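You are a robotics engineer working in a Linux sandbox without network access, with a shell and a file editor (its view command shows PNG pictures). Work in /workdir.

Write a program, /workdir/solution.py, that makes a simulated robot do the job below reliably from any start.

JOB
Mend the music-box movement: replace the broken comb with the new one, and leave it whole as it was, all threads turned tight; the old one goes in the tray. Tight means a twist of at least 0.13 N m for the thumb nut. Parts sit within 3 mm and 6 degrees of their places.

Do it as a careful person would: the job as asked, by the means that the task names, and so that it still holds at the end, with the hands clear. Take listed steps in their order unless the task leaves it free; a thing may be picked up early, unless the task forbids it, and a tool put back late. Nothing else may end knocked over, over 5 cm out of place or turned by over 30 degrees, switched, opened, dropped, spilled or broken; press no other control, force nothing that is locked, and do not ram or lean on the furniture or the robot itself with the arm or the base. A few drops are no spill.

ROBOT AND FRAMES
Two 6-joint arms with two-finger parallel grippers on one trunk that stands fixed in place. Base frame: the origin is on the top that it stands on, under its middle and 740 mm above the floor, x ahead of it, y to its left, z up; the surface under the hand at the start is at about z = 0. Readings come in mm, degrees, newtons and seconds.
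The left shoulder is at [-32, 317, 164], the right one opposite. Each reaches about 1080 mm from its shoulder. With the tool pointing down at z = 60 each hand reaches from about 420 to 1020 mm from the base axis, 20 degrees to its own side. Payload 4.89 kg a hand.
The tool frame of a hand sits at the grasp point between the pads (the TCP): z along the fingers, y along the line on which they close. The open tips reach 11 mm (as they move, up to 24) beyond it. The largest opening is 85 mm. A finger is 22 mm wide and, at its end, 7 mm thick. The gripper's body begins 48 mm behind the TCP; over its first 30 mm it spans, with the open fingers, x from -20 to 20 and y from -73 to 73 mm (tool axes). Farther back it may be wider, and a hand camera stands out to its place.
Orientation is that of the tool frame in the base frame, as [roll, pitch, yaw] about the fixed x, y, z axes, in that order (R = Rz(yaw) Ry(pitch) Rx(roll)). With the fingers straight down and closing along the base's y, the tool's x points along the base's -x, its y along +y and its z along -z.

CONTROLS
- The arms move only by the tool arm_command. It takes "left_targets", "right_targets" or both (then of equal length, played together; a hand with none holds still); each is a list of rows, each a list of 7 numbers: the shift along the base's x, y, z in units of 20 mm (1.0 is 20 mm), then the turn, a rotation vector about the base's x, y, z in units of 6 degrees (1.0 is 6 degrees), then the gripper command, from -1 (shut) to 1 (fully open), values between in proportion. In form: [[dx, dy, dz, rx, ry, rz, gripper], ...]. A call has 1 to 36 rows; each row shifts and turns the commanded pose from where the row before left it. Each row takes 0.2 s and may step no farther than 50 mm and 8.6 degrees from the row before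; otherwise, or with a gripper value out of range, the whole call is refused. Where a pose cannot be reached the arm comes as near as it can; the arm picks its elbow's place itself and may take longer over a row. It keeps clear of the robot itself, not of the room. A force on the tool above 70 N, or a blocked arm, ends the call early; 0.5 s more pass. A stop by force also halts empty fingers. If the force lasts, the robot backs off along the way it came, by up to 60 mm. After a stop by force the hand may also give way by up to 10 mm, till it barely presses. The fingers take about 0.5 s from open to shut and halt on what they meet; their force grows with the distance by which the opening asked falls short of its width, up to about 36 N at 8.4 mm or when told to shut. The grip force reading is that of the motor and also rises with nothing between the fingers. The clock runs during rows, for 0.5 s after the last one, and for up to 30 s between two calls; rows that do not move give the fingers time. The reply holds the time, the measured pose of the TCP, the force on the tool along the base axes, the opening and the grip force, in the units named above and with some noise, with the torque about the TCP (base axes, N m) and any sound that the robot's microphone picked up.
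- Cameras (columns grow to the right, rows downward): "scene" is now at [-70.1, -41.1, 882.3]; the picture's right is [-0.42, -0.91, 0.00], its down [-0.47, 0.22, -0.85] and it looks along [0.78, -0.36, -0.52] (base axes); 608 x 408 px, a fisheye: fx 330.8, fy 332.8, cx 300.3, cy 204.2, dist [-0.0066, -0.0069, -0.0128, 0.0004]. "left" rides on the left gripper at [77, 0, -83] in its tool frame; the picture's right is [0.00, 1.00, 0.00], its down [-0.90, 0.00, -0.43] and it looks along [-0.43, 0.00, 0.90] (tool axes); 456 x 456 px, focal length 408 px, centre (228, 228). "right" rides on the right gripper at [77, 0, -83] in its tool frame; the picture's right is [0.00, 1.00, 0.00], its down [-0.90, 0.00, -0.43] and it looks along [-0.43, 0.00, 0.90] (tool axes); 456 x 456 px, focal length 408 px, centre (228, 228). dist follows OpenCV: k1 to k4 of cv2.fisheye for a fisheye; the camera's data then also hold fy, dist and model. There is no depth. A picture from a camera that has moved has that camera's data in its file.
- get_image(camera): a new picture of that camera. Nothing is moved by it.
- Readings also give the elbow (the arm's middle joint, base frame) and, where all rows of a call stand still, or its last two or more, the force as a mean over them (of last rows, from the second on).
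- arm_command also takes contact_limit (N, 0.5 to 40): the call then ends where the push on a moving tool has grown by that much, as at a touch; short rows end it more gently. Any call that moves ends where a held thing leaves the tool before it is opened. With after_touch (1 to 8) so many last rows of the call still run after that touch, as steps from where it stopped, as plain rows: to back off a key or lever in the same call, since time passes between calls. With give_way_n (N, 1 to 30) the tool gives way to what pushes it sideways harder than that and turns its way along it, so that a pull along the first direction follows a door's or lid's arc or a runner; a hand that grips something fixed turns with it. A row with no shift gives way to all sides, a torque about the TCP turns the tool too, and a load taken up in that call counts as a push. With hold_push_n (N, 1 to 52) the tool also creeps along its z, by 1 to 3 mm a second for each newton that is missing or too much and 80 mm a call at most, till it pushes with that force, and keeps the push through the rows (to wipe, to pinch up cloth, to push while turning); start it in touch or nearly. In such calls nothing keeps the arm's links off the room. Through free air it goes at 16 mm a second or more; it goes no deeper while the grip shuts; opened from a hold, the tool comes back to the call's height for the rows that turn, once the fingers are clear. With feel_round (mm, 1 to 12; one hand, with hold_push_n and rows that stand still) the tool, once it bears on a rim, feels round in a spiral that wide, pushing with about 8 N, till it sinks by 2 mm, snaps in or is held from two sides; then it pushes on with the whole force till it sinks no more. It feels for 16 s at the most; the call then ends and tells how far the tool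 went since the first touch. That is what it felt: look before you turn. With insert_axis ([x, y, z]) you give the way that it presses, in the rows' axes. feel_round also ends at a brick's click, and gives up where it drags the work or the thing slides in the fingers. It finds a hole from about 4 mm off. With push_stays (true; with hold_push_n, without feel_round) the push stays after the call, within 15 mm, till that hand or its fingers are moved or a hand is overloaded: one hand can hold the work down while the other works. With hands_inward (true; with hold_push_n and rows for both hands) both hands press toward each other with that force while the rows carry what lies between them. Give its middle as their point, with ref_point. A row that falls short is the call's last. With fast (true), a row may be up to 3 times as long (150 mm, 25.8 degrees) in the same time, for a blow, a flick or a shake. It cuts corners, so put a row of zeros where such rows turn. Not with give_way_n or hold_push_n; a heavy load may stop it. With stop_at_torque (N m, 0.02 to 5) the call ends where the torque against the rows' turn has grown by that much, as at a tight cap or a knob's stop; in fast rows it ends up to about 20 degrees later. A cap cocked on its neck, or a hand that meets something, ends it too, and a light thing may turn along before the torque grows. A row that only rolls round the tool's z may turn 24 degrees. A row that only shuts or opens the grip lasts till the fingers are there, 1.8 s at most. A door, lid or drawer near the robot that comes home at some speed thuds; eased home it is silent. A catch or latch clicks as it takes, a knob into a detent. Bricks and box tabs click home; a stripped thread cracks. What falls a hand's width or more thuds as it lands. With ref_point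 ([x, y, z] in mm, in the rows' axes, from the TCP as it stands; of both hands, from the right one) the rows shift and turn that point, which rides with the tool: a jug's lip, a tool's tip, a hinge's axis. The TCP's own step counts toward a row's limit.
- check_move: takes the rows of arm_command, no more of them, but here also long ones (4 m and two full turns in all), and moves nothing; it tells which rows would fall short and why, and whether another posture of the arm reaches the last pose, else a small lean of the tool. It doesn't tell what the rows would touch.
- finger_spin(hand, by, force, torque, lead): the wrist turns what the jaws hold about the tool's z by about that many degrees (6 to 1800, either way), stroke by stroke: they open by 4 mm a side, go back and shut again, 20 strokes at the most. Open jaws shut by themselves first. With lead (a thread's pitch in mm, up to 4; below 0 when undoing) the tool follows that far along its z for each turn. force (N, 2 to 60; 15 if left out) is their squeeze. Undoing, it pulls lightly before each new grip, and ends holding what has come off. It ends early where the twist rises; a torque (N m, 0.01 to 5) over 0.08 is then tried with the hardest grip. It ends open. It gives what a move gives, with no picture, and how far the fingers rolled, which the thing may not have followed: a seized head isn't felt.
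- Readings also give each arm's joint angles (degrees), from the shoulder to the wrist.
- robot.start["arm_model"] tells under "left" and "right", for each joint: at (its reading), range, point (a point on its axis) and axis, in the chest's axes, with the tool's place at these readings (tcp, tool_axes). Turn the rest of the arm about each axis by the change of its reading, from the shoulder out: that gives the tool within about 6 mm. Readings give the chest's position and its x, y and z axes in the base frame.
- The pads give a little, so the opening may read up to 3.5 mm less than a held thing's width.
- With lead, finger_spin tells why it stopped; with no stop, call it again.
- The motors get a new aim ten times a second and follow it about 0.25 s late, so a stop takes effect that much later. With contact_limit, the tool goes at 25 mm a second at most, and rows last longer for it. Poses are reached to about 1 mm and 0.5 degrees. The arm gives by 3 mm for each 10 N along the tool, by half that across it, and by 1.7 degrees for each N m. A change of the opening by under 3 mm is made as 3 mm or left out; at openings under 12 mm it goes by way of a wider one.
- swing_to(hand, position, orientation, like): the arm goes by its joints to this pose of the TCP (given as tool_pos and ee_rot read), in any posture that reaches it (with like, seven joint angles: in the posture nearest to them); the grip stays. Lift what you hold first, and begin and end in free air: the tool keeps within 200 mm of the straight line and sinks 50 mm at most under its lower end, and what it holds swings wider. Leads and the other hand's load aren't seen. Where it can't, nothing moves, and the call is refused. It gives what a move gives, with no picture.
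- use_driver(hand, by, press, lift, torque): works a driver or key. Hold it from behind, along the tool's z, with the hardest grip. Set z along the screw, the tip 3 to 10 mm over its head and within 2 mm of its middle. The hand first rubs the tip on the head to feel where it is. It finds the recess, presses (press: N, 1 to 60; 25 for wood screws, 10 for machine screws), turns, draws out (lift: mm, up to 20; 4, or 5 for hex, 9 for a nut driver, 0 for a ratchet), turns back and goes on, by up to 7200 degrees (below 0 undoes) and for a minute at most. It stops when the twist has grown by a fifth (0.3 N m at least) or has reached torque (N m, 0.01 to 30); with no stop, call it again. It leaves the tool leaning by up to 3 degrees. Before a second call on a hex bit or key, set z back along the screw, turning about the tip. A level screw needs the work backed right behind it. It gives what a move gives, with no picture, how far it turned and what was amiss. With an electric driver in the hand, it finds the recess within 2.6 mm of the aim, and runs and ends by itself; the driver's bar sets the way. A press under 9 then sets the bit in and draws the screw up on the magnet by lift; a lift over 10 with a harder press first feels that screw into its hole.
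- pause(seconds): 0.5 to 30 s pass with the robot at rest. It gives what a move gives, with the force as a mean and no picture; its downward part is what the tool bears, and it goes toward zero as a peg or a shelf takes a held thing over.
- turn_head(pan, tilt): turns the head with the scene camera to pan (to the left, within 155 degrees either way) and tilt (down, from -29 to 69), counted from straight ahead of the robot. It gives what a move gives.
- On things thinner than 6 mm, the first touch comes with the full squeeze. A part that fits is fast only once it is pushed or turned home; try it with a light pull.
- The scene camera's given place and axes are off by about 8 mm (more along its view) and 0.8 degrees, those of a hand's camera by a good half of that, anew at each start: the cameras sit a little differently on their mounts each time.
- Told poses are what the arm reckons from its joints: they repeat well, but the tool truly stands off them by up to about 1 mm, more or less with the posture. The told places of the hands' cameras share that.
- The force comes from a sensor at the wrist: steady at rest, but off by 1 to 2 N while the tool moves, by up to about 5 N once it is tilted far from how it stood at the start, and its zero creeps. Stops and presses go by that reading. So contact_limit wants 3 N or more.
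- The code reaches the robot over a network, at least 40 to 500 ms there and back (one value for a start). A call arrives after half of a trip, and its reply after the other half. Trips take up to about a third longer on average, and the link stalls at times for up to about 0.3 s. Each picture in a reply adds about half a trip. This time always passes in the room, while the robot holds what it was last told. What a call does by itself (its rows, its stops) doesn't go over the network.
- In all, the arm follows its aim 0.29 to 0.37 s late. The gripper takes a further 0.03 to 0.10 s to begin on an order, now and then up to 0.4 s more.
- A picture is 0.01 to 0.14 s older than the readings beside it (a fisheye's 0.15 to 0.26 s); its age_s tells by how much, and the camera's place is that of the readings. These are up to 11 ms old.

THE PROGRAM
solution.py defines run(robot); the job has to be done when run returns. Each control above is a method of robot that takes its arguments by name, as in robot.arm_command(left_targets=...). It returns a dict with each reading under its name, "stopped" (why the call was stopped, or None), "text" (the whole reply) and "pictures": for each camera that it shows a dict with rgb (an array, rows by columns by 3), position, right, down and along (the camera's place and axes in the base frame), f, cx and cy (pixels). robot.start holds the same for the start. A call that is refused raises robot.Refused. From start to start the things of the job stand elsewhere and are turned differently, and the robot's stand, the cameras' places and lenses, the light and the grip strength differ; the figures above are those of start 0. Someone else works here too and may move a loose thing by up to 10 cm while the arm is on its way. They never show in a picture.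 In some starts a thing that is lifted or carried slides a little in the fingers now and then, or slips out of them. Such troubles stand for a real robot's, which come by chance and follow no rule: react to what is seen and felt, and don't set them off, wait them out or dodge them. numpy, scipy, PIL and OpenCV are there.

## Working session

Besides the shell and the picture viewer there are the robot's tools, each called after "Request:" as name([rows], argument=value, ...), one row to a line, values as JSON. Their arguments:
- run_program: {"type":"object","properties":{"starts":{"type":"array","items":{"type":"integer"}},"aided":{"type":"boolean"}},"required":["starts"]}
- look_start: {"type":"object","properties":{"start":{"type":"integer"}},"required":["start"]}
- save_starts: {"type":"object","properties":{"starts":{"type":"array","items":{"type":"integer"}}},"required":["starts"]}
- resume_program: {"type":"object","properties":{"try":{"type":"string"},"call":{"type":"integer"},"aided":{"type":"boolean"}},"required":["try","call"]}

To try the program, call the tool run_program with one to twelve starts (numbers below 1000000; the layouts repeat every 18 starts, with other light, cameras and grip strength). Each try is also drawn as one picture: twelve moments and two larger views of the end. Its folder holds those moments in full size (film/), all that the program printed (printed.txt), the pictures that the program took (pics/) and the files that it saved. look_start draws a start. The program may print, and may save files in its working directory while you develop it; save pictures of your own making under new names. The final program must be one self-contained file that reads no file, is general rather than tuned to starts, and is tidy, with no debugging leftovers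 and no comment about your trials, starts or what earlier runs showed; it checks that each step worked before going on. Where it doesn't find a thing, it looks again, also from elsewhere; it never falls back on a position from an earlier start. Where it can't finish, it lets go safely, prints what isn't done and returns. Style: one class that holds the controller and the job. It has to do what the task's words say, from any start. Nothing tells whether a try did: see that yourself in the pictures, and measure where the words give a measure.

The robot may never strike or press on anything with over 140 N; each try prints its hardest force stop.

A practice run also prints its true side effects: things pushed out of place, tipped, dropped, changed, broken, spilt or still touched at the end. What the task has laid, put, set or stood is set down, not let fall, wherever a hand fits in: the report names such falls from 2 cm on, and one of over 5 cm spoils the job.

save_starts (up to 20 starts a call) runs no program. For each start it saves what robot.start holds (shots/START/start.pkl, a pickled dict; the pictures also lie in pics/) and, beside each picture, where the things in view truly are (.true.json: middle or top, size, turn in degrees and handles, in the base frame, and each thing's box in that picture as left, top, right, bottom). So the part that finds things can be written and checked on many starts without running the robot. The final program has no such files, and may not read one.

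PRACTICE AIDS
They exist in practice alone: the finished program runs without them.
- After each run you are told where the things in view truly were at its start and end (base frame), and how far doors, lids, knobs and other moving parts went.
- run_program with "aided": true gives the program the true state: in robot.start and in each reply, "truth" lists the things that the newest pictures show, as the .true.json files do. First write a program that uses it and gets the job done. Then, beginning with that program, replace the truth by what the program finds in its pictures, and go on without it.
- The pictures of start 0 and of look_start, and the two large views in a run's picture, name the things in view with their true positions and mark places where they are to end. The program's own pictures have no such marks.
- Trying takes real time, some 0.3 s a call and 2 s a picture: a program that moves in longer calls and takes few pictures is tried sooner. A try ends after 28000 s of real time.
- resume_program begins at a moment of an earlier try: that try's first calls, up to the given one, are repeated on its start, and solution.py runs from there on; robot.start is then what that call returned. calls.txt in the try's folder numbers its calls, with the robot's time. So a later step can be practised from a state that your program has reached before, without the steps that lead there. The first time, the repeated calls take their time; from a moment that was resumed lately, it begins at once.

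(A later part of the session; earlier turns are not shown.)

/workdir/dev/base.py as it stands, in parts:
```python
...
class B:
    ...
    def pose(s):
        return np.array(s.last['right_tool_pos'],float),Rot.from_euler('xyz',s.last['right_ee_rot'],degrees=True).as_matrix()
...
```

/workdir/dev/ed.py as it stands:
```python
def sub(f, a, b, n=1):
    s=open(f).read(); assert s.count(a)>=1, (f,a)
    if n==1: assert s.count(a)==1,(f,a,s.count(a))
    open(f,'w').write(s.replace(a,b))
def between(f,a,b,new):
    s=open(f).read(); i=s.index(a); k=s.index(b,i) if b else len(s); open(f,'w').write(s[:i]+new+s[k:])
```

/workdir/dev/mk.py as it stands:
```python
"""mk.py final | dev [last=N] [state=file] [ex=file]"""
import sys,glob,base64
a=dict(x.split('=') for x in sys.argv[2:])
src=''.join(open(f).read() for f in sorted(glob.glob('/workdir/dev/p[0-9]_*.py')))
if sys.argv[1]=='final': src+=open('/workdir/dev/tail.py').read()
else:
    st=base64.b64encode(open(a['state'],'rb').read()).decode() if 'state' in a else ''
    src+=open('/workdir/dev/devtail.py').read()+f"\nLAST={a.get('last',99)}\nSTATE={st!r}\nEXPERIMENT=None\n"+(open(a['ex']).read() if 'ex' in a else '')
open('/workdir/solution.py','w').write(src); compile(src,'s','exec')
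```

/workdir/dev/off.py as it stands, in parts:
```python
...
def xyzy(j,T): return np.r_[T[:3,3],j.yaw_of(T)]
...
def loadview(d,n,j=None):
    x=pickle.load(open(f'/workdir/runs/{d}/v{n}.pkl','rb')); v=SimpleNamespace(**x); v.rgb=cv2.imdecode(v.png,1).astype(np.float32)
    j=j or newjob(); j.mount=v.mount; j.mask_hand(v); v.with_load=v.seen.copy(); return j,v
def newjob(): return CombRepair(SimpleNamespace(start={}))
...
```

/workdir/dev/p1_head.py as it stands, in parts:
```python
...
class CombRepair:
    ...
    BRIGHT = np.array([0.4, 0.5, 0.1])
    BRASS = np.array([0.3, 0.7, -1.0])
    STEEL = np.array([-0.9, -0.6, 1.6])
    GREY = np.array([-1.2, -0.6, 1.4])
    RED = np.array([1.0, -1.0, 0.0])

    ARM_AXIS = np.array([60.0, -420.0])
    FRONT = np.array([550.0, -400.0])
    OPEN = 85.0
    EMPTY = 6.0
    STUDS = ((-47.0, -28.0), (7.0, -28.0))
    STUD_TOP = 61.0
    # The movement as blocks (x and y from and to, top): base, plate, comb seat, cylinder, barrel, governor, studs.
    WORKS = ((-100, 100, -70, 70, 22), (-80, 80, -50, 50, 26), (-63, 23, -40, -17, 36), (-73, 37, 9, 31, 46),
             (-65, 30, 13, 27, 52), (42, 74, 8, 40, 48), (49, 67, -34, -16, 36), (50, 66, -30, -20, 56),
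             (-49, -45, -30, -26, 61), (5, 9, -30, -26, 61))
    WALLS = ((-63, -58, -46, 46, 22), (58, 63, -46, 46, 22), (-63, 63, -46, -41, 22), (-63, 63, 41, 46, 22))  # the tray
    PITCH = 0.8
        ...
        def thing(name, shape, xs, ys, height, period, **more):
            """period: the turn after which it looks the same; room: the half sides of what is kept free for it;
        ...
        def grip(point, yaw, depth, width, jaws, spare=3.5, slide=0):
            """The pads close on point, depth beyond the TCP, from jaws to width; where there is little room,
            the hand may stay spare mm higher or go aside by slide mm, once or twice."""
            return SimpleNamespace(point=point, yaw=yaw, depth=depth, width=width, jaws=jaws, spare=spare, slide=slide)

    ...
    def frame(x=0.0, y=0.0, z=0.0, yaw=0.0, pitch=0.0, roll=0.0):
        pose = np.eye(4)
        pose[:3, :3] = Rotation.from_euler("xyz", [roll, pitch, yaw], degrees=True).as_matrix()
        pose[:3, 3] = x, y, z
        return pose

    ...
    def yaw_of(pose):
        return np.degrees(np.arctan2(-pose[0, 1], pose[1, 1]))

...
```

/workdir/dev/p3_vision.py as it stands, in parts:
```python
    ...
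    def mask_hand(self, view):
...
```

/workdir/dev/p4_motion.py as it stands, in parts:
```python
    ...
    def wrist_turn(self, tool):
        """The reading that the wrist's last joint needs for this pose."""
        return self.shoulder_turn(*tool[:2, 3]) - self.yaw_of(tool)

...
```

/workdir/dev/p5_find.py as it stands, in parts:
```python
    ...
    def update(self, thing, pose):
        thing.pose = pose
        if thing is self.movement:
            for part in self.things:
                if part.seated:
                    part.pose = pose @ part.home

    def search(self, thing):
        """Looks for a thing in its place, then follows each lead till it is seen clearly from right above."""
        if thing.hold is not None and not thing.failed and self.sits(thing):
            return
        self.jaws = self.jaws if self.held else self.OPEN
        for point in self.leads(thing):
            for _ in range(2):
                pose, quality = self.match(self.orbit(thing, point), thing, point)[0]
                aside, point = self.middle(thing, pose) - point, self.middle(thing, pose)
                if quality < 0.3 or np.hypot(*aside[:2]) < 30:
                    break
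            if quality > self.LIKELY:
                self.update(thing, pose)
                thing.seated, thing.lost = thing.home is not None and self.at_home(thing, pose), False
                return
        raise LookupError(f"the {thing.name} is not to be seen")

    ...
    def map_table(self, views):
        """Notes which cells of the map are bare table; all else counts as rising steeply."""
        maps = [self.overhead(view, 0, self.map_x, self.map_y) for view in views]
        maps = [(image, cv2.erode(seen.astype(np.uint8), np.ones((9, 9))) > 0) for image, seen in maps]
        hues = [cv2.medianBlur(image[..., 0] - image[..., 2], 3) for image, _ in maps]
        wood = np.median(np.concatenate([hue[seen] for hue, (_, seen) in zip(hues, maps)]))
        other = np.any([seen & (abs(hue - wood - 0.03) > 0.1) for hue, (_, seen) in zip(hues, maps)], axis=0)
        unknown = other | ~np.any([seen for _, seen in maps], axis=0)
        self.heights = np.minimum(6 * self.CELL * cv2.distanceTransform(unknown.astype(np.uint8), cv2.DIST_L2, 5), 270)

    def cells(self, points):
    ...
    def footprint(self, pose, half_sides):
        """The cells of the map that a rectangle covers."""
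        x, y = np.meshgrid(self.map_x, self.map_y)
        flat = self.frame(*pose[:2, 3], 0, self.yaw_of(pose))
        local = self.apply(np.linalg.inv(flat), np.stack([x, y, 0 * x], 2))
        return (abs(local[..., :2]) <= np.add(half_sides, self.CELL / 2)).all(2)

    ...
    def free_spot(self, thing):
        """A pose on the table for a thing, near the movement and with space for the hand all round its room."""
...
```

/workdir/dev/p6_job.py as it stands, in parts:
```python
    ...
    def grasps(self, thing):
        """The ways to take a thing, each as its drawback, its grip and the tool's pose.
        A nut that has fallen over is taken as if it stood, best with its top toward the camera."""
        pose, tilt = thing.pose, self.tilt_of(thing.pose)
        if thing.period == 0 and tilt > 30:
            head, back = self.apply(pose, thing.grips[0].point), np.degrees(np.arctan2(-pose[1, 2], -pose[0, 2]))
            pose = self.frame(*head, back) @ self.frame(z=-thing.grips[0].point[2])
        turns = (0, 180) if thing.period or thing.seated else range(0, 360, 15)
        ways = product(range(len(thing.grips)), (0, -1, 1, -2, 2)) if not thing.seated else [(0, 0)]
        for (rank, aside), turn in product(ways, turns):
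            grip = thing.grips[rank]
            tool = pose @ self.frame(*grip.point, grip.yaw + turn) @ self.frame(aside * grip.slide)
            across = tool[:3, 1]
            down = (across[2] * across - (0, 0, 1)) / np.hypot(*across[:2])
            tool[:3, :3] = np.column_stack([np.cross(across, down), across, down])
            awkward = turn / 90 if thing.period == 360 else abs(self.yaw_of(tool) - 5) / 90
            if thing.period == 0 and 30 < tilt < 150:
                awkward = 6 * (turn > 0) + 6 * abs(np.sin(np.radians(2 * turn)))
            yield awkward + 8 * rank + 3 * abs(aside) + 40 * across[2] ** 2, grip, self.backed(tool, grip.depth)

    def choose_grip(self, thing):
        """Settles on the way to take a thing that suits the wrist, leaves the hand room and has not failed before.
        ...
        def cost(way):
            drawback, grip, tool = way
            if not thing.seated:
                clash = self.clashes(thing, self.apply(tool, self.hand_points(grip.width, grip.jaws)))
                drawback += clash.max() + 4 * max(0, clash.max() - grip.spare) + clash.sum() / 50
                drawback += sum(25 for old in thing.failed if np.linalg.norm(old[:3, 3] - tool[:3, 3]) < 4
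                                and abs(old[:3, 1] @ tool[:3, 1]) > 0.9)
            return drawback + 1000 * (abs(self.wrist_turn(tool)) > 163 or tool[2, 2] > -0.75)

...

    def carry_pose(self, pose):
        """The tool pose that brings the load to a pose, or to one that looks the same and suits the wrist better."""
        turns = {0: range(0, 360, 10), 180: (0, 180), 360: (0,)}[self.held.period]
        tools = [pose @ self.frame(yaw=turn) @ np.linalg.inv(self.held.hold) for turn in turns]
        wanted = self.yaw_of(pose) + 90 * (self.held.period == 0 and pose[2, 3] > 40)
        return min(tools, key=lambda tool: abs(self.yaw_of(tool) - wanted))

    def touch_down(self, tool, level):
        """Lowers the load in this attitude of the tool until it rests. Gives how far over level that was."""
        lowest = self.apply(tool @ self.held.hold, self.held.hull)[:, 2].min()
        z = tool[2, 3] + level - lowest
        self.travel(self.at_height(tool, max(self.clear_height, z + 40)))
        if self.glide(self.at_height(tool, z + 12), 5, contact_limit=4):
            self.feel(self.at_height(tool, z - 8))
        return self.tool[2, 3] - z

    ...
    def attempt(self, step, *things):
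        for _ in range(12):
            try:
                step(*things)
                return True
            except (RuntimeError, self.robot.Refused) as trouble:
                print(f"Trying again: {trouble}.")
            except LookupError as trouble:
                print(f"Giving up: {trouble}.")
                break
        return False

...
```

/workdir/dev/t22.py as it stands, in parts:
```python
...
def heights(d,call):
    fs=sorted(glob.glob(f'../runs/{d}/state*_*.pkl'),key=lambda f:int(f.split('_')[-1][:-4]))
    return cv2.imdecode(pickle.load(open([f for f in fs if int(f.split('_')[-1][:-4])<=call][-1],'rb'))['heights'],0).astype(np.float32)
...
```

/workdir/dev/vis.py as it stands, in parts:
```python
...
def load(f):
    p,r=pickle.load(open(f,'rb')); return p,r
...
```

```bash
cd /workdir/dev && python3 - <<'E'
from ed import *
sub('p5_find.py','''        self.heights = np.minimum(6 * self.CELL * cv2.distanceTransform(unknown.astype(np.uint8), cv2.DIST_L2, 5), 270)
''','''        depth = self.CELL * cv2.distanceTransform(unknown.astype(np.uint8), cv2.DIST_L2, 5)
        self.heights = np.minimum(depth ** 2 / 10, 270)
''')
sub('p5_find.py','all else counts as rising steeply.','all else counts as rising ever more steeply.')
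sub('p5_find.py','''            if quality > self.LIKELY:
                self.update(thing, pose)
''','''            if quality > self.LIKELY:
                reversed_ends = thing.period == 180 and thing.pose is not None and pose[:3, 0] @ thing.pose[:3, 0] < 0
                self.update(thing, pose @ self.frame(yaw=180 * reversed_ends))
''')
sub('p6_job.py','awkward = turn / 90 if thing.period == 360 else','awkward = turn / 40 if thing.period else')
between('p6_job.py','    def carry_pose','    def touch_down','''    def carry_pose(self, pose):
        """The tool pose that brings the load to a pose or, where the wrist calls for it, to one that looks the same.
        A nut goes onto its stud with the fingers across the clamp bar's length."""
        period = self.held.period
        tools = [pose @ self.frame(yaw=turn) @ np.linalg.inv(self.held.hold) for turn in range(0, 360, period or 10)]
        if period:
            return min(tools, key=lambda tool: abs(self.wrist_turn(tool)) > self.WRIST_RANGE)
        return min(tools, key=lambda tool: abs(self.yaw_of(tool) - self.yaw_of(pose) - 90 * (pose[2, 3] > 40)))

''')
sub('p6_job.py','abs(self.wrist_turn(tool)) > 163','abs(self.wrist_turn(tool)) > self.WRIST_RANGE')
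sub('p1_head.py','''    OPEN = 85.0
''','''    WRIST_RANGE = 163.0
    OPEN = 85.0
''')
sub('p6_job.py','except (RuntimeError, self.robot.Refused)','except (RuntimeError, ValueError, self.robot.Refused)')
E
cat > t35.py <<'E'
from off import *
# normal flow over all saved first states: spots and the grasps that are chosen
bad=0;n=0
for d in sorted(glob.glob('../runs/01[6-9]_start*')+glob.glob('../runs/02*_start*')):
    f=sorted(glob.glob(d+'/state1_*.pkl'),key=lambda f:int(f.split('_')[-1][:-4]))
    if not f: continue
    st=pickle.load(open(f[0],'rb')); j=newjob()
    for t,x in zip(j.things,st['things']): vars(t).update({k:v for k,v in x.items() if k in('pose','seated')})
    j.mount=st['mount']; V=[loadview(d[8:],k,j)[1] for k in (1,2,3)]; j.mount=st['mount']
    for v in V: j.mask_hand(v)
    j.map_table(V)
    for t in (j.movement,j.new_comb,j.tray):
        fr=j.footprint(t.pose,np.add(t.room,30)); j.heights[fr]=np.minimum(j.heights[fr],max(1,t.pose[2,3]))
    out=[]
    def take(t):
        tool=j.choose_grip(t); G=t.grasp; plain=t.grip is t.grips[0] and np.hypot(*(G[:2,3]-t.grip.point[:2]))<.1 and (t.period==0 or abs(j.yaw_of(G)-t.grip.yaw)<1)
        if not plain or (t.period==0 and not t.seated and abs(j.yaw_of(tool))>20): out.append(f'{t.name} seated {t.seated} at {xyzy(j,t.pose)} grasp {xyzy(j,G)} jaws {t.grip.jaws} yaw {j.yaw_of(tool):.0f}')
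        j.held=t; t.hold=np.linalg.inv(G)
    for t in (j.cover,*j.nuts,j.bar):
        take(t); t.seated=False; sp=j.free_spot(t); t.pose=j.carry_pose(sp)@t.hold
    j.old_comb.seated=False; j.old_comb.pose=j.tray.pose
    for t in (j.new_comb,j.bar,*j.nuts,j.cover):
        take(t); t.pose=j.carry_pose(j.movement.pose@t.home)@t.hold; t.seated=True
        if t.period and abs(j.yaw_of(np.linalg.inv(j.movement.pose)@t.pose))>1: out.append(f'{t.name} FLIPPED')
    n+=1
    if out: bad+=1; print(d[8:],int(d.split('start')[1])%18,out)
print(n,bad)
E
python3 t35.py
```

```text
020_start34 16 ['thumb nut seated False at [ 716. -512.    0.   -0.] grasp [  0.    0.   26.5 -45. ] jaws 36 yaw -45']
54 1
```

```bash
cd /workdir/dev && python3 - <<'E'
from ed import *
sub('p6_job.py',"A nut goes onto its stud with the fingers across the clamp bar's length.","A nut goes onto its stud with the wrist wound back for a long first stroke.")
E
python3 mk.py final && mkdir -p old5 && cp p?_*.py old5/ && cd /workdir && wc -l solution.py && awk 'length>120{print FILENAME": "FNR": "length}' solution.py; python3 -m pyflakes solution.py 2>&1 | head; python3 - <<'E'
import re
s=open('/workdir/solution.py').read()
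for n in re.findall(r'def (\w+)',s)+re.findall(r'^    ([A-Z_]+) =',s,re.M):
    if len(re.findall(r'\b'+n+r'\b',s))<2: print('unused',n)
print([l for l in s.split('\n') if 'open(' in l or 'print(' in l])
E
```

```text
1233 solution.py
solution.py: 89: 121
solution.py: 267: 122
solution.py: 360: 122
solution.py: 376: 122
solution.py: 422: 122
solution.py: 633: 121
solution.py: 641: 124
solution.py: 664: 121
solution.py: 679: 126
python3.13: No module named pyflakes
unused __init__
['    def footprint(self, pose, half_sides):', '                free &= ~self.footprint(other.pose, other.room)', '            shape = self.footprint(self.frame(self.map_x[30], self.map_y[30], 0, yaw), room)[:61, :61]', '            self.heights[self.footprint(spot, thing.room)] += 1', '            self.heights[self.footprint(tool, thing.room)] += 20', '            fringe = self.footprint(thing.pose, np.add(thing.room, 30))', '                print(f"Trying again: {trouble}.")', '                print(f"Giving up: {trouble}.")', '        print("Not done: " + "; ".join(step[0] for step in steps) if steps else "The movement is mended.")']
```

Request:
run_program(starts=[1000,1001,1002,1003,1004,1005,1006,1007,1008,1009,1010,1011])

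```text
start 1000: the program ran to its end; ended at 1071 s after 241 calls; force stops 0; side effects: none; picture: runs/022_start1000/film.png
truly, at the start (base frame, mm): music box movement middle [511.0, -475.0, 31.0], turned 22.0 degrees; new comb middle [432.0, -316.0, 16.0], turned -31.0 degrees; clamp bar middle [503.0, -508.0, 48.0], turned 22.0 degrees; dust cover middle [511.0, -475.0, 61.0], turned 22.0 degrees; thumb nut middle [478.0, -518.0, 61.0], turned 22.0 degrees; thumb nut middle [528.0, -499.0, 61.0], turned 22.0 degrees; broken comb middle [499.0, -498.0, 40.0], turned 22.0 degrees; scrap top [735.0, -365.0, 4.0], turned 177.0 degrees; thread stand leaflet middle [330.0, -134.0, 133.0], turned -180.0 degrees; cone cup middle [585.0, 49.0, 6.0], turned 180.0 degrees; lower mast middle [248.0, 65.0, 62.0], turned -180.0 degrees; comb rest middle [431.0, -317.0, 6.0], turned -31.0 degrees; music box leaflet middle [766.0, -187.0, 133.0], turned 0.0 degrees; thread stand base middle [400.0, 150.0, 34.0], turned 180.0 degrees; cone holder middle [694.0, 54.0, 20.0], turned -180.0 degrees; cone cup middle [580.0, 137.0, 6.0], turned 180.0 degrees
truly, at the end (base frame, mm): music box movement middle [507.0, -473.0, 31.0], turned 20.0 degrees; new comb middle [494.0, -494.0, 40.0], turned 20.0 degrees; clamp bar middle [498.0, -506.0, 48.0], turned 19.0 degrees; dust cover middle [508.0, -472.0, 61.0], turned 19.0 degrees; thumb nut middle [472.0, -515.0, 61.0], turned 81.0 degrees; thumb nut middle [523.0, -497.0, 61.0], turned 78.0 degrees; broken comb middle [736.0, -363.0, 8.0], turned -3.0 degrees; scrap top [735.0, -365.0, 4.0], turned 177.0 degrees; comb rest middle [431.0, -317.0, 6.0], turned -31.0 degrees; tray middle [735.0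, -365.0, 11.0], turned 177.0 degrees; thread stand leaflet middle [330.0, -134.0, 133.0], turned -180.0 degrees; cone cup middle [585.0, 49.0, 6.0], turned 180.0 degrees; music box leaflet middle [766.0, -187.0, 133.0], turned 0.0 degrees; lower mast middle [248.0, 65.0, 62.0], turned -180.0 degrees; thread stand base middle [400.0, 150.0, 34.0], turned 180.0 degrees; cone holder middle [694.0, 54.0, 20.0], turned -180.0 degrees
The movement is mended.

start 1001: the program ran to its end; ended at 1142 s after 239 calls; force stops 0; side effects: none; picture: runs/022_start1001/film.png
truly, at the start (base frame, mm): music box movement middle [653.0, -448.0, 31.0], turned -20.0 degrees; new comb middle [384.0, -452.0, 16.0], turned -22.0 degrees; clamp bar middle [625.0, -468.0, 48.0], turned -20.0 degrees; dust cover middle [653.0, -448.0, 61.0], turned -20.0 degrees; thumb nut middle [599.0, -458.0, 61.0], turned -20.0 degrees; thumb nut middle [650.0, -477.0, 61.0], turned -20.0 degrees; broken comb middle [629.0, -457.0, 40.0], turned -20.0 degrees; scrap top [875.0, -325.0, 4.0], turned 0.0 degrees; thread stand leaflet middle [330.0, -134.0, 133.0], turned -180.0 degrees; comb rest middle [384.0, -453.0, 6.0], turned -22.0 degrees; cone cup middle [585.0, 49.0, 6.0], turned 180.0 degrees; lower mast middle [248.0, 65.0, 62.0], turned -180.0 degrees; music box leaflet middle [765.0, -136.0, 133.0], turned 0.0 degrees; thread stand base middle [400.0, 150.0, 34.0], turned 180.0 degrees; cone holder middle [694.0, 54.0, 20.0], turned -180.0 degrees; cone cup middle [580.0, 137.0, 6.0], turned 180.0 degrees
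truly, at the end (base frame, mm): music box movement middle [649.0, -447.0, 31.0], turned -22.0 degrees; new comb middle [626.0, -455.0, 40.0], turned -22.0 degrees; clamp bar middle [621.0, -467.0, 48.0], turned -23.0 degrees; dust cover middle [650.0, -448.0, 61.0], turned -22.0 degrees; thumb nut middle [595.0, -456.0, 61.0], turned 65.0 degrees; thumb nut middle [645.0, -476.0, 61.0], turned 61.0 degrees; broken comb middle [875.0, -322.0, 8.0], turned 0.0 degrees; scrap top [875.0, -325.0, 4.0], turned 0.0 degrees; tray middle [875.0, -325.0, 11.0], turned 0.0 degrees; thread stand leaflet middle [330.0, -134.0, 133.0], turned -180.0 degrees; music box leaflet middle [765.0, -136.0, 133.0], turned 0.0 degrees; cone cup middle [585.0, 49.0, 6.0], turned 180.0 degrees; lower mast middle [248.0, 65.0, 62.0], turned -180.0 degrees; thread stand base middle [400.0, 150.0, 34.0], turned 180.0 degrees; cone holder middle [694.0, 54.0, 20.0], turned -180.0 degrees; cone cup middle [580.0, 137.0, 6.0], turned 180.0 degrees
The movement is mended.

start 1002: the program ran to its end; ended at 1099 s after 240 calls; force stops 0; side effects: none; picture: runs/022_start1002/film.png
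truly, at the start (base frame, mm): music box movement middle [672.0, -331.0, 31.0], turned 26.0 degrees; new comb middle [448.0, -390.0, 16.0], turned -27.0 degrees; clamp bar middle [666.0, -365.0, 48.0], turned 26.0 degrees; dust cover middle [672.0, -331.0, 61.0], turned 26.0 degrees; thumb nut middle [642.0, -377.0, 61.0], turned 26.0 degrees; thumb nut middle [690.0, -353.0, 61.0], turned 26.0 degrees; broken comb middle [661.0, -354.0, 40.0], turned 26.0 degrees; scrap top [925.0, -275.0, 4.0], turned 0.0 degrees; thread stand leaflet middle [380.0, -84.0, 133.0], turned -180.0 degrees; comb rest middle [447.0, -391.0, 6.0], turned -27.0 degrees; cone cup middle [635.0, 99.0, 6.0], turned 180.0 degrees; music box leaflet middle [815.0, -86.0, 133.0], turned 0.0 degrees; cone holder middle [744.0, 104.0, 20.0], turned -180.0 degrees; cone cup middle [630.0, 187.0, 6.0], turned 180.0 degrees; thread stand base middle [450.0, 200.0, 34.0], turned 180.0 degrees; lower mast middle [298.0, 115.0, 62.0], turned -180.0 degrees
truly, at the end (base frame, mm): music box movement middle [669.0, -330.0, 31.0], turned 25.0 degrees; new comb middle [658.0, -354.0, 40.0], turned 25.0 degrees; clamp bar middle [664.0, -364.0, 48.0], turned 25.0 degrees; dust cover middle [670.0, -330.0, 61.0], turned 25.0 degrees; thumb nut middle [639.0, -375.0, 61.0], turned 100.0 degrees; thumb nut middle [688.0, -353.0, 61.0], turned 94.0 degrees; broken comb middle [926.0, -272.0, 8.0], turned 0.0 degrees; scrap top [925.0, -275.0, 4.0], turned 0.0 degrees; comb rest middle [447.0, -391.0, 6.0], turned -27.0 degrees; music box leaflet middle [815.0, -86.0, 133.0], turned 0.0 degrees; tray middle [925.0, -275.0, 11.0], turned 0.0 degrees; thread stand leaflet middle [380.0, -84.0, 133.0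], turned -180.0 degrees; cone cup middle [635.0, 99.0, 6.0], turned 180.0 degrees; cone holder middle [744.0, 104.0, 20.0], turned -180.0 degrees; cone cup middle [630.0, 187.0, 6.0], turned 180.0 degrees; thread stand base middle [450.0, 200.0, 34.0], turned 180.0 degrees
The movement is mended.

start 1003: the program ran to its end; ended at 1194 s after 239 calls; force stops 0; side effects: none; picture: runs/022_start1003/film.png
truly, at the start (base frame, mm): music box movement middle [678.0, -387.0, 31.0], turned 9.0 degrees; new comb middle [506.0, -293.0, 16.0], turned -37.0 degrees; clamp bar middle [662.0, -418.0, 48.0], turned 9.0 degrees; dust cover middle [678.0, -387.0, 61.0], turned 9.0 degrees; thumb nut middle [636.0, -422.0, 61.0], turned 9.0 degrees; thumb nut middle [689.0, -414.0, 61.0], turned 9.0 degrees; broken comb middle [661.0, -407.0, 40.0], turned 9.0 degrees; scrap top [925.0, -275.0, 4.0], turned 0.0 degrees; thread stand leaflet middle [380.0, -84.0, 133.0], turned -180.0 degrees; comb rest middle [505.0, -294.0, 6.0], turned -37.0 degrees; lower mast middle [298.0, 115.0, 62.0], turned -180.0 degrees; cone cup middle [635.0, 99.0, 6.0], turned 180.0 degrees; peg block middle [270.0, 115.0, 11.0], turned -180.0 degrees; music box leaflet middle [820.0, -87.0, 133.0], turned 0.0 degrees; thread stand base middle [450.0, 200.0, 34.0], turned 180.0 degrees
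truly, at the end (base frame, mm): music box movement middle [675.0, -386.0, 31.0], turned 7.0 degrees; new comb middle [658.0, -405.0, 40.0], turned 7.0 degrees; clamp bar middle [659.0, -417.0, 48.0], turned 7.0 degrees; dust cover middle [676.0, -387.0, 61.0], turned 7.0 degrees; thumb nut middle [632.0, -420.0, 61.0], turned 87.0 degrees; thumb nut middle [685.0, -413.0, 61.0], turned 79.0 degrees; scrap top [925.0, -275.0, 4.0], turned 0.0 degrees; comb rest middle [505.0, -294.0, 6.0], turned -37.0 degrees; thread stand leaflet middle [380.0, -84.0, 133.0], turned -180.0 degrees; tray middle [925.0, -275.0, 11.0], turned 0.0 degrees; music box leaflet middle [820.0, -87.0, 133.0], turned 0.0 degrees; lower mast middle [298.0, 115.0, 62.0], turned -180.0 degrees; cone cup middle [635.0, 99.0, 6.0], turned 180.0 degrees; peg block middle [270.0, 115.0, 11.0], turned -180.0 degrees; thread stand base middle [450.0, 200.0, 34.0], turned 180.0 degrees
The movement is mended.

start 1004: the program ran to its end; ended at 1109 s after 252 calls; force stops 0; side effects: none; picture: runs/022_start1004/film.png
truly, at the start (base frame, mm): music box movement middle [744.0, -326.0, 31.0], turned -7.0 degrees; new comb middle [510.0, -292.0, 16.0], turned 28.0 degrees; clamp bar middle [721.0, -351.0, 48.0], turned -7.0 degrees; dust cover middle [744.0, -326.0, 61.0], turned -7.0 degrees; thumb nut middle [694.0, -348.0, 61.0], turned -7.0 degrees; thumb nut middle [748.0, -355.0, 61.0], turned -7.0 degrees; broken comb middle [722.0, -340.0, 40.0], turned -7.0 degrees; scrap top [1025.0, -225.0, 4.0], turned 0.0 degrees; thread stand leaflet middle [480.0, -34.0, 133.0], turned -180.0 degrees; comb rest middle [510.0, -294.0, 6.0], turned 28.0 degrees;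 lower mast middle [398.0, 165.0, 62.0], turned -180.0 degrees; cone cup middle [735.0, 149.0, 6.0], turned 180.0 degrees; peg block middle [370.0, 165.0, 11.0], turned -180.0 degrees; thread stand base middle [550.0, 250.0, 34.0], turned 180.0 degrees; music box leaflet middle [915.0, -36.0, 133.0], turned 0.0 degrees; cone cup middle [730.0, 237.0, 6.0], turned 180.0 degrees
truly, at the end (base frame, mm): music box movement middle [741.0, -326.0, 31.0], turned -9.0 degrees; new comb middle [719.0, -339.0, 40.0], turned -9.0 degrees; clamp bar middle [718.0, -352.0, 48.0], turned -9.0 degrees; dust cover middle [742.0, -326.0, 61.0], turned -8.0 degrees; thumb nut middle [690.0, -347.0, 61.0], turned 69.0 degrees; thumb nut middle [744.0, -355.0, 61.0], turned 70.0 degrees; broken comb middle [1043.0, -222.0, 8.0], turned 0.0 degrees; scrap top [1025.0, -225.0, 4.0], turned 0.0 degrees; thread stand leaflet middle [480.0, -34.0, 133.0], turned -180.0 degrees; comb rest middle [510.0, -294.0, 6.0], turned 28.0 degrees; tray middle [1025.0, -225.0, 11.0], turned 0.0 degrees; music box leaflet middle [915.0, -36.0, 133.0], turned 0.0 degrees; lower mast middle [398.0, 165.0, 62.0], turned -180.0 degrees; cone cup middle [735.0, 149.0, 6.0], turned 180.0 degrees; peg block middle [370.0, 165.0, 11.0], turned -180.0 degrees; thread stand base middle [550.0, 250.0, 34.0], turned 180.0 degrees
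The movement is mended.

start 1005: the program ran to its end; ended at 1119 s after 244 calls; force stops 0; side effects: none; picture: runs/022_start1005/film.png
truly, at the start (base frame, mm): music box movement middle [734.0, -381.0, 31.0], turned -41.0 degrees; new comb middle [514.0, -352.0, 16.0], turned -2.0 degrees; clamp bar middle [701.0, -389.0, 48.0], turned -41.0 degrees; dust cover middle [734.0, -381.0, 61.0], turned -41.0 degrees; thumb nut middle [721.0, -407.0, 61.0], turned -41.0 degrees; broken comb middle [708.0, -381.0, 40.0], turned -41.0 degrees; scrap top [975.0, -275.0, 4.0], turned 0.0 degrees; thread stand leaflet middle [430.0, -84.0, 133.0], turned -180.0 degrees; lower mast middle [348.0, 115.0, 62.0], turned -180.0 degrees; comb rest middle [514.0, -354.0, 6.0], turned -2.0 degrees; thread stand base middle [500.0, 200.0, 34.0], turned 180.0 degrees; peg block middle [320.0, 115.0, 11.0], turned -180.0 degrees; blue thread cone middle [315.0, 220.0, 50.0], turned -180.0 degrees; cone cup middle [685.0, 99.0, 6.0], turned 180.0 degrees
truly, at the end (base frame, mm): music box movement middle [726.0, -382.0, 31.0], turned -43.0 degrees; new comb middle [701.0, -380.0, 40.0], turned -43.0 degrees; clamp bar middle [693.0, -389.0, 48.0], turned -44.0 degrees; dust cover middle [727.0, -382.0, 61.0], turned -44.0 degrees; thumb nut middle [673.0, -370.0, 61.0], turned 32.0 degrees; thumb nut middle [712.0, -407.0, 61.0], turned 40.0 degrees; broken comb middle [981.0, -272.0, 8.0], turned 0.0 degrees; scrap top [975.0, -275.0, 4.0], turned 0.0 degrees; comb rest middle [514.0, -354.0, 6.0], turned -2.0 degrees; tray middle [975.0, -275.0, 11.0], turned 0.0 degrees; thread stand leaflet middle [430.0, -84.0, 133.0], turned -180.0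 degrees; music box leaflet middle [867.0, -73.0, 133.0], turned 1.0 degrees; lower mast middle [348.0, 115.0, 62.0], turned -180.0 degrees; thread stand base middle [500.0, 200.0, 34.0], turned 180.0 degrees; peg block middle [320.0, 115.0, 11.0], turned -180.0 degrees; blue thread cone middle [315.0, 220.0, 50.0], turned -180.0 degrees
The movement is mended.

start 1006: the program ran to its end; ended at 1115 s after 238 calls; force stops 0; side effects: none; picture: runs/022_start1006/film.png
truly, at the start (base frame, mm): music box movement middle [645.0, -386.0, 31.0], turned 41.0 degrees; new comb middle [416.0, -383.0, 16.0], turned 40.0 degrees; clamp bar middle [648.0, -420.0, 48.0], turned 41.0 degrees; dust cover middle [645.0, -386.0, 61.0], turned 41.0 degrees; thumb nut middle [628.0, -438.0, 61.0], turned 41.0 degrees; thumb nut middle [669.0, -403.0, 61.0], turned 41.0 degrees; broken comb middle [641.0, -412.0, 40.0], turned 41.0 degrees; scrap top [925.0, -275.0, 4.0], turned 0.0 degrees; thread stand leaflet middle [380.0, -84.0, 133.0], turned 180.0 degrees; comb rest middle [417.0, -384.0, 6.0], turned 40.0 degrees; music box leaflet middle [819.0, -51.0, 133.0], turned -2.0 degrees; cone cup middle [635.0, 99.0, 6.0], turned 180.0 degrees; cone holder middle [744.0, 104.0, 20.0], turned 180.0 degrees; cone cup middle [630.0, 187.0, 6.0], turned 180.0 degrees; lower mast middle [298.0, 115.0, 62.0], turned 180.0 degrees; thread stand base middle [450.0, 200.0, 34.0], turned 180.0 degrees
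truly, at the end (base frame, mm): music box movement middle [643.0, -386.0, 31.0], turned 39.0 degrees; new comb middle [637.0, -411.0, 40.0], turned 39.0 degrees; clamp bar middle [646.0, -420.0, 48.0], turned 39.0 degrees; dust cover middle [644.0, -386.0, 61.0], turned 40.0 degrees; thumb nut middle [625.0, -437.0, 61.0], turned 109.0 degrees; thumb nut middle [666.0, -403.0, 61.0], turned 112.0 degrees; broken comb middle [925.0, -274.0, 8.0], turned 0.0 degrees; scrap top [925.0, -275.0, 4.0], turned 0.0 degrees; comb rest middle [417.0, -384.0, 6.0], turned 40.0 degrees; thread stand leaflet middle [380.0, -84.0, 133.0], turned 180.0 degrees; tray middle [925.0, -275.0, 11.0], turned 0.0 degrees; music box leaflet middle [819.0, -51.0, 133.0], turned -2.0 degrees; cone cup middle [635.0, 99.0, 6.0], turned 180.0 degrees; cone holder middle [744.0, 104.0, 20.0], turned 180.0 degrees; cone cup middle [630.0, 187.0, 6.0], turned 180.0 degrees; lower mast middle [298.0, 115.0, 62.0], turned 180.0 degrees
The movement is mended.

start 1007: the program ran to its end; ended at 1208 s after 236 calls; force stops 0; side effects: none; picture: runs/022_start1007/film.png
truly, at the start (base frame, mm): music box movement middle [668.0, -343.0, 31.0], turned 24.0 degrees; new comb middle [443.0, -331.0, 16.0], turned -10.0 degrees; clamp bar middle [661.0, -377.0, 48.0], turned 24.0 degrees; dust cover middle [668.0, -343.0, 61.0], turned 24.0 degrees; thumb nut middle [637.0, -388.0, 61.0], turned 24.0 degrees; thumb nut middle [686.0, -366.0, 61.0], turned 24.0 degrees; broken comb middle [657.0, -367.0, 40.0], turned 24.0 degrees; scrap top [875.0, -275.0, 4.0], turned 0.0 degrees; music box leaflet middle [770.0, -85.0, 133.0], turned -1.0 degrees; thread stand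 leaflet middle [330.0, -84.0, 133.0], turned -180.0 degrees; tray middle [875.0, -275.0, 11.0], turned 0.0 degrees; lower mast middle [248.0, 115.0, 62.0], turned -180.0 degrees; peg block middle [220.0, 115.0, 11.0], turned -180.0 degrees; thread stand base middle [400.0, 200.0, 34.0], turned 180.0 degrees; cone cup middle [585.0, 99.0, 6.0], turned 180.0 degrees
truly, at the end (base frame, mm): music box movement middle [665.0, -343.0, 31.0], turned 23.0 degrees; new comb middle [654.0, -366.0, 40.0], turned 23.0 degrees; clamp bar middle [658.0, -377.0, 48.0], turned 22.0 degrees; dust cover middle [666.0, -343.0, 61.0], turned 23.0 degrees; thumb nut middle [632.0, -387.0, 61.0], turned 96.0 degrees; thumb nut middle [682.0, -366.0, 61.0], turned 82.0 degrees; broken comb middle [874.0, -274.0, 8.0], turned 1.0 degrees; scrap top [875.0, -275.0, 4.0], turned 0.0 degrees; tray middle [875.0, -275.0, 11.0], turned 0.0 degrees; comb rest middle [443.0, -333.0, 6.0], turned -10.0 degrees; music box leaflet middle [770.0, -85.0, 133.0], turned -1.0 degrees; thread stand leaflet middle [330.0, -84.0, 133.0], turned -180.0 degrees; lower mast middle [248.0, 115.0, 62.0], turned -180.0 degrees; peg block middle [220.0, 115.0, 11.0], turned -180.0 degrees; thread stand base middle [400.0, 200.0, 34.0], turned 180.0 degrees; cone cup middle [585.0, 99.0, 6.0], turned 180.0 degrees
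The movement is mended.

start 1008: the program ran to its end; ended at 1177 s after 276 calls; force stops 0; side effects: none; picture: runs/022_start1008/film.png
truly, at the start (base frame, mm): music box movement middle [632.0, -435.0, 31.0], turned 23.0 degrees; new comb middle [424.0, -417.0, 16.0], turned -2.0 degrees; clamp bar middle [624.0, -468.0, 48.0], turned 23.0 degrees; dust cover middle [632.0, -435.0, 61.0], turned 23.0 degrees; thumb nut middle [599.0, -478.0, 61.0], turned 23.0 degrees; thumb nut middle [649.0, -458.0, 61.0], turned 23.0 degrees; broken comb middle [620.0, -457.0, 40.0], turned 23.0 degrees; scrap top [925.0, -325.0, 4.0], turned 0.0 degrees; thread stand leaflet middle [380.0, -134.0, 133.0], turned -180.0 degrees; comb rest middle [424.0, -419.0, 6.0], turned -2.0 degrees; lower mast middle [298.0, 65.0, 62.0], turned -180.0 degrees; peg block middle [270.0, 65.0, 11.0], turned -180.0 degrees; blue thread cone middle [265.0, 170.0, 50.0], turned -180.0 degrees; thread stand base middle [450.0, 150.0, 34.0], turned 180.0 degrees; red thread cone middle [150.0, 80.0, 50.0], turned 180.0 degrees
truly, at the end (base frame, mm): music box movement middle [629.0, -433.0, 31.0], turned 21.0 degrees; new comb middle [616.0, -455.0, 40.0], turned 21.0 degrees; clamp bar middle [619.0, -467.0, 48.0], turned 21.0 degrees; dust cover middle [629.0, -433.0, 61.0], turned 21.0 degrees; thumb nut middle [595.0, -476.0, 61.0], turned -134.0 degrees; thumb nut middle [645.0, -457.0, 61.0], turned 102.0 degrees; broken comb middle [924.0, -321.0, 8.0], turned 0.0 degrees; scrap top [925.0, -325.0, 4.0], turned 0.0 degrees; comb rest middle [424.0, -419.0, 6.0], turned -2.0 degrees; thread stand leaflet middle [380.0, -134.0, 133.0], turned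 -180.0 degrees; tray middle [925.0, -325.0, 11.0], turned 0.0 degrees; lower mast middle [298.0, 65.0, 62.0], turned -180.0 degrees; music box leaflet middle [820.0, -119.0, 133.0], turned -2.0 degrees; peg block middle [270.0, 65.0, 11.0], turned -180.0 degrees; blue thread cone middle [265.0, 170.0, 50.0], turned -180.0 degrees; thread stand base middle [450.0, 150.0, 34.0], turned 180.0 degrees
Trying again: the thumb nut slipped out of the fingers.
Trying again: the dust cover has slid in the fingers.
The movement is mended.

start 1009: the program ran to its end; ended at 1073 s after 233 calls; force stops 0; side effects: none; picture: runs/022_start1009/film.png
truly, at the start (base frame, mm): music box movement middle [583.0, -421.0, 31.0], turned -48.0 degrees; new comb middle [389.0, -414.0, 16.0], turned -34.0 degrees; clamp bar middle [549.0, -425.0, 48.0], turned -48.0 degrees; dust cover middle [583.0, -421.0, 61.0], turned -48.0 degrees; thumb nut middle [531.0, -405.0, 61.0], turned -48.0 degrees; thumb nut middle [567.0, -445.0, 61.0], turned -48.0 degrees; broken comb middle [558.0, -417.0, 40.0], turned -48.0 degrees; scrap top [825.0, -325.0, 4.0], turned 0.0 degrees; comb rest middle [389.0, -415.0, 6.0], turned -34.0 degrees; thread stand leaflet middle [280.0, -134.0, 133.0], turned 180.0 degrees; lower mast middle [198.0, 65.0, 62.0], turned 180.0 degrees; cone cup middle [535.0, 49.0, 6.0], turned 180.0 degrees; thread stand base middle [350.0, 150.0, 34.0], turned 180.0 degrees; cone cup middle [530.0, 137.0, 6.0], turned 180.0 degrees; peg block middle [170.0, 65.0, 11.0], turned 180.0 degrees; blue thread cone middle [165.0, 170.0, 50.0], turned 180.0 degrees
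truly, at the end (base frame, mm): music box movement middle [576.0, -420.0, 31.0], turned -50.0 degrees; new comb middle [550.0, -415.0, 40.0], turned -50.0 degrees; clamp bar middle [542.0, -423.0, 48.0], turned -50.0 degrees; dust cover middle [577.0, -420.0, 61.0], turned -50.0 degrees; thumb nut middle [524.0, -402.0, 61.0], turned 31.0 degrees; thumb nut middle [559.0, -443.0, 61.0], turned 28.0 degrees; broken comb middle [825.0, -323.0, 8.0], turned 0.0 degrees; scrap top [825.0, -325.0, 4.0], turned 0.0 degrees; comb rest middle [389.0, -415.0, 6.0], turned -34.0 degrees; tray middle [825.0, -325.0, 11.0], turned 0.0 degrees; thread stand leaflet middle [280.0, -134.0, 133.0], turned 180.0 degrees; music box leaflet middle [716.0, -124.0, 133.0], turned 0.0 degrees; lower mast middle [198.0, 65.0, 62.0], turned 180.0 degrees; cone cup middle [535.0, 49.0, 6.0], turned 180.0 degrees; thread stand base middle [350.0, 150.0, 34.0], turned 180.0 degrees; cone cup middle [530.0, 137.0, 6.0], turned 180.0 degrees
The movement is mended.

start 1010: the program ran to its end; ended at 1062 s after 240 calls; force stops 0; side effects: none; picture: runs/022_start1010/film.png
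truly, at the start (base frame, mm): music box movement middle [457.0, -470.0, 31.0], turned 15.0 degrees; new comb middle [511.0, -305.0, 16.0], turned 29.0 degrees; clamp bar middle [445.0, -502.0, 48.0], turned 15.0 degrees; dust cover middle [457.0, -470.0, 61.0], turned 15.0 degrees; thumb nut middle [419.0, -509.0, 61.0], turned 15.0 degrees; thumb nut middle [471.0, -495.0, 61.0], turned 15.0 degrees; broken comb middle [442.0, -491.0, 40.0], turned 15.0 degrees; scrap top [760.0, -351.0, 4.0], turned 157.0 degrees; thread stand leaflet middle [380.0, -134.0, 133.0], turned -180.0 degrees; lower mast middle [298.0, 65.0, 62.0], turned -180.0 degrees; comb rest middle [512.0, -306.0, 6.0], turned 29.0 degrees; peg block middle [270.0, 65.0, 11.0], turned -180.0 degrees; blue thread cone middle [265.0, 170.0, 50.0], turned -180.0 degrees; thread stand base middle [450.0, 150.0, 34.0], turned 180.0 degrees; red thread cone middle [150.0, 80.0, 50.0], turned 180.0 degrees; yellow thread cone middle [160.0, 180.0, 50.0], turned -180.0 degrees
truly, at the end (base frame, mm): music box movement middle [454.0, -468.0, 31.0], turned 13.0 degrees; new comb middle [438.0, -488.0, 40.0], turned 13.0 degrees; clamp bar middle [441.0, -500.0, 48.0], turned 13.0 degrees; dust cover middle [454.0, -468.0, 61.0], turned 13.0 degrees; thumb nut middle [414.0, -506.0, 61.0], turned 81.0 degrees; thumb nut middle [467.0, -494.0, 61.0], turned 76.0 degrees; broken comb middle [761.0, -350.0, 8.0], turned -23.0 degrees; scrap top [760.0, -351.0, 4.0], turned 157.0 degrees; comb rest middle [512.0, -306.0, 6.0], turned 29.0 degrees; thread stand leaflet middle [380.0, -134.0, 133.0], turned -180.0 degrees; lower mast middle [298.0, 65.0, 62.0], turned -180.0 degrees; tray middle [760.0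, -351.0, 11.0], turned 157.0 degrees; peg block middle [270.0, 65.0, 11.0], turned -180.0 degrees; blue thread cone middle [265.0, 170.0, 50.0], turned -180.0 degrees; thread stand base middle [450.0, 150.0, 34.0], turned 180.0 degrees; red thread cone middle [150.0, 80.0, 50.0], turned 180.0 degrees
The movement is mended.

start 1011: the program ran to its end; ended at 1089 s after 237 calls; force stops 0; side effects: none; picture: runs/022_start1011/film.png
truly, at the start (base frame, mm): music box movement middle [738.0, -333.0, 31.0], turned -3.0 degrees; new comb middle [515.0, -376.0, 16.0], turned 12.0 degrees; clamp bar middle [716.0, -360.0, 48.0], turned -3.0 degrees; dust cover middle [738.0, -333.0, 61.0], turned -3.0 degrees; thumb nut middle [690.0, -359.0, 61.0], turned -3.0 degrees; thumb nut middle [743.0, -361.0, 61.0], turned -3.0 degrees; broken comb middle [717.0, -348.0, 40.0], turned -3.0 degrees; scrap top [975.0, -325.0, 4.0], turned 0.0 degrees; thread stand leaflet middle [430.0, -134.0, 133.0], turned -180.0 degrees; lower mast middle [348.0, 65.0, 62.0], turned -180.0 degrees; peg block middle [320.0, 65.0, 11.0], turned -180.0 degrees; thread stand base middle [500.0, 150.0, 34.0], turned 180.0 degrees; blue thread cone middle [315.0, 170.0, 50.0], turned -180.0 degrees; cone cup middle [685.0, 49.0, 6.0], turned 180.0 degrees; comb rest middle [515.0, -377.0, 6.0], turned 12.0 degrees; red thread cone middle [200.0, 80.0, 50.0], turned 180.0 degrees
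truly, at the end (base frame, mm): music box movement middle [735.0, -333.0, 31.0], turned -4.0 degrees; new comb middle [714.0, -348.0, 40.0], turned -4.0 degrees; clamp bar middle [713.0, -360.0, 48.0], turned -5.0 degrees; dust cover middle [736.0, -334.0, 61.0], turned -4.0 degrees; thumb nut middle [686.0, -358.0, 61.0], turned 70.0 degrees; thumb nut middle [740.0, -362.0, 61.0], turned 68.0 degrees; broken comb middle [980.0, -324.0, 8.0], turned 0.0 degrees; scrap top [975.0, -325.0, 4.0], turned 0.0 degrees; thread stand leaflet middle [430.0, -134.0, 133.0], turned -180.0 degrees; music box leaflet middle [865.0, -136.0, 133.0], turned 0.0 degrees; comb rest middle [515.0, -377.0, 6.0], turned 12.0 degrees; tray middle [975.0, -325.0, 11.0], turned 0.0 degrees; lower mast middle [348.0, 65.0, 62.0], turned -180.0 degrees; peg block middle [320.0, 65.0, 11.0], turned -180.0 degrees; thread stand base middle [500.0, 150.0, 34.0], turned 180.0 degrees; blue thread cone middle [315.0, 170.0, 50.0], turned -180.0 degrees
The movement is mended.
```

```bash
cd /workdir; ls runs/022_start1003 runs/022_start1003/pics | head -120; cat runs/022_start1003/printed.txt
```

```text
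runs/022_start1003:
calls.txt
film
film.png
pics
printed.txt
solution.py

runs/022_start1003/pics:
000_left.json
000_left.png
000_right.json
000_right.png
000_scene.json
000_scene.png
005_right.json
005_right.png
007_right.json
007_right.png
010_right.json
010_right.png
015_right.json
015_right.png
017_right.json
017_right.png
020_right.json
020_right.png
024_right.json
024_right.png
027_right.json
027_right.png
029_right.json
029_right.png
032_right.json
032_right.png
035_right.json
035_right.png
040_right.json
040_right.png
051_right.json
051_right.png
055_right.json
055_right.png
057_right.json
057_right.png
068_right.json
068_right.png
077_right.json
077_right.png
080_right.json
080_right.png
082_right.json
082_right.png
093_right.json
093_right.png
101_right.json
101_right.png
104_right.json
104_right.png
107_right.json
107_right.png
111_right.json
111_right.png
119_right.json
119_right.png
123_right.json
123_right.png
125_right.json
125_right.png
130_right.json
130_right.png
134_right.json
134_right.png
142_right.json
142_right.png
143_right.json
143_right.png
145_right.json
145_right.png
147_right.json
147_right.png
152_right.json
152_right.png
156_right.json
156_right.png
158_right.json
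158_right.png
167_right.json
167_right.png
171_right.json
171_right.png
173_right.json
173_right.png
178_right.json
178_right.png
182_right.json
182_right.png
184_right.json
184_right.png
193_right.json
193_right.png
195_right.json
195_right.png
197_right.json
197_right.png
201_right.json
201_right.png
205_right.json
205_right.png
207_right.json
207_right.png
224_right.json
224_right.png
226_right.json
226_right.png
230_right.json
230_right.png
235_right.json
235_right.png
237_right.json
The movement is mended.
```

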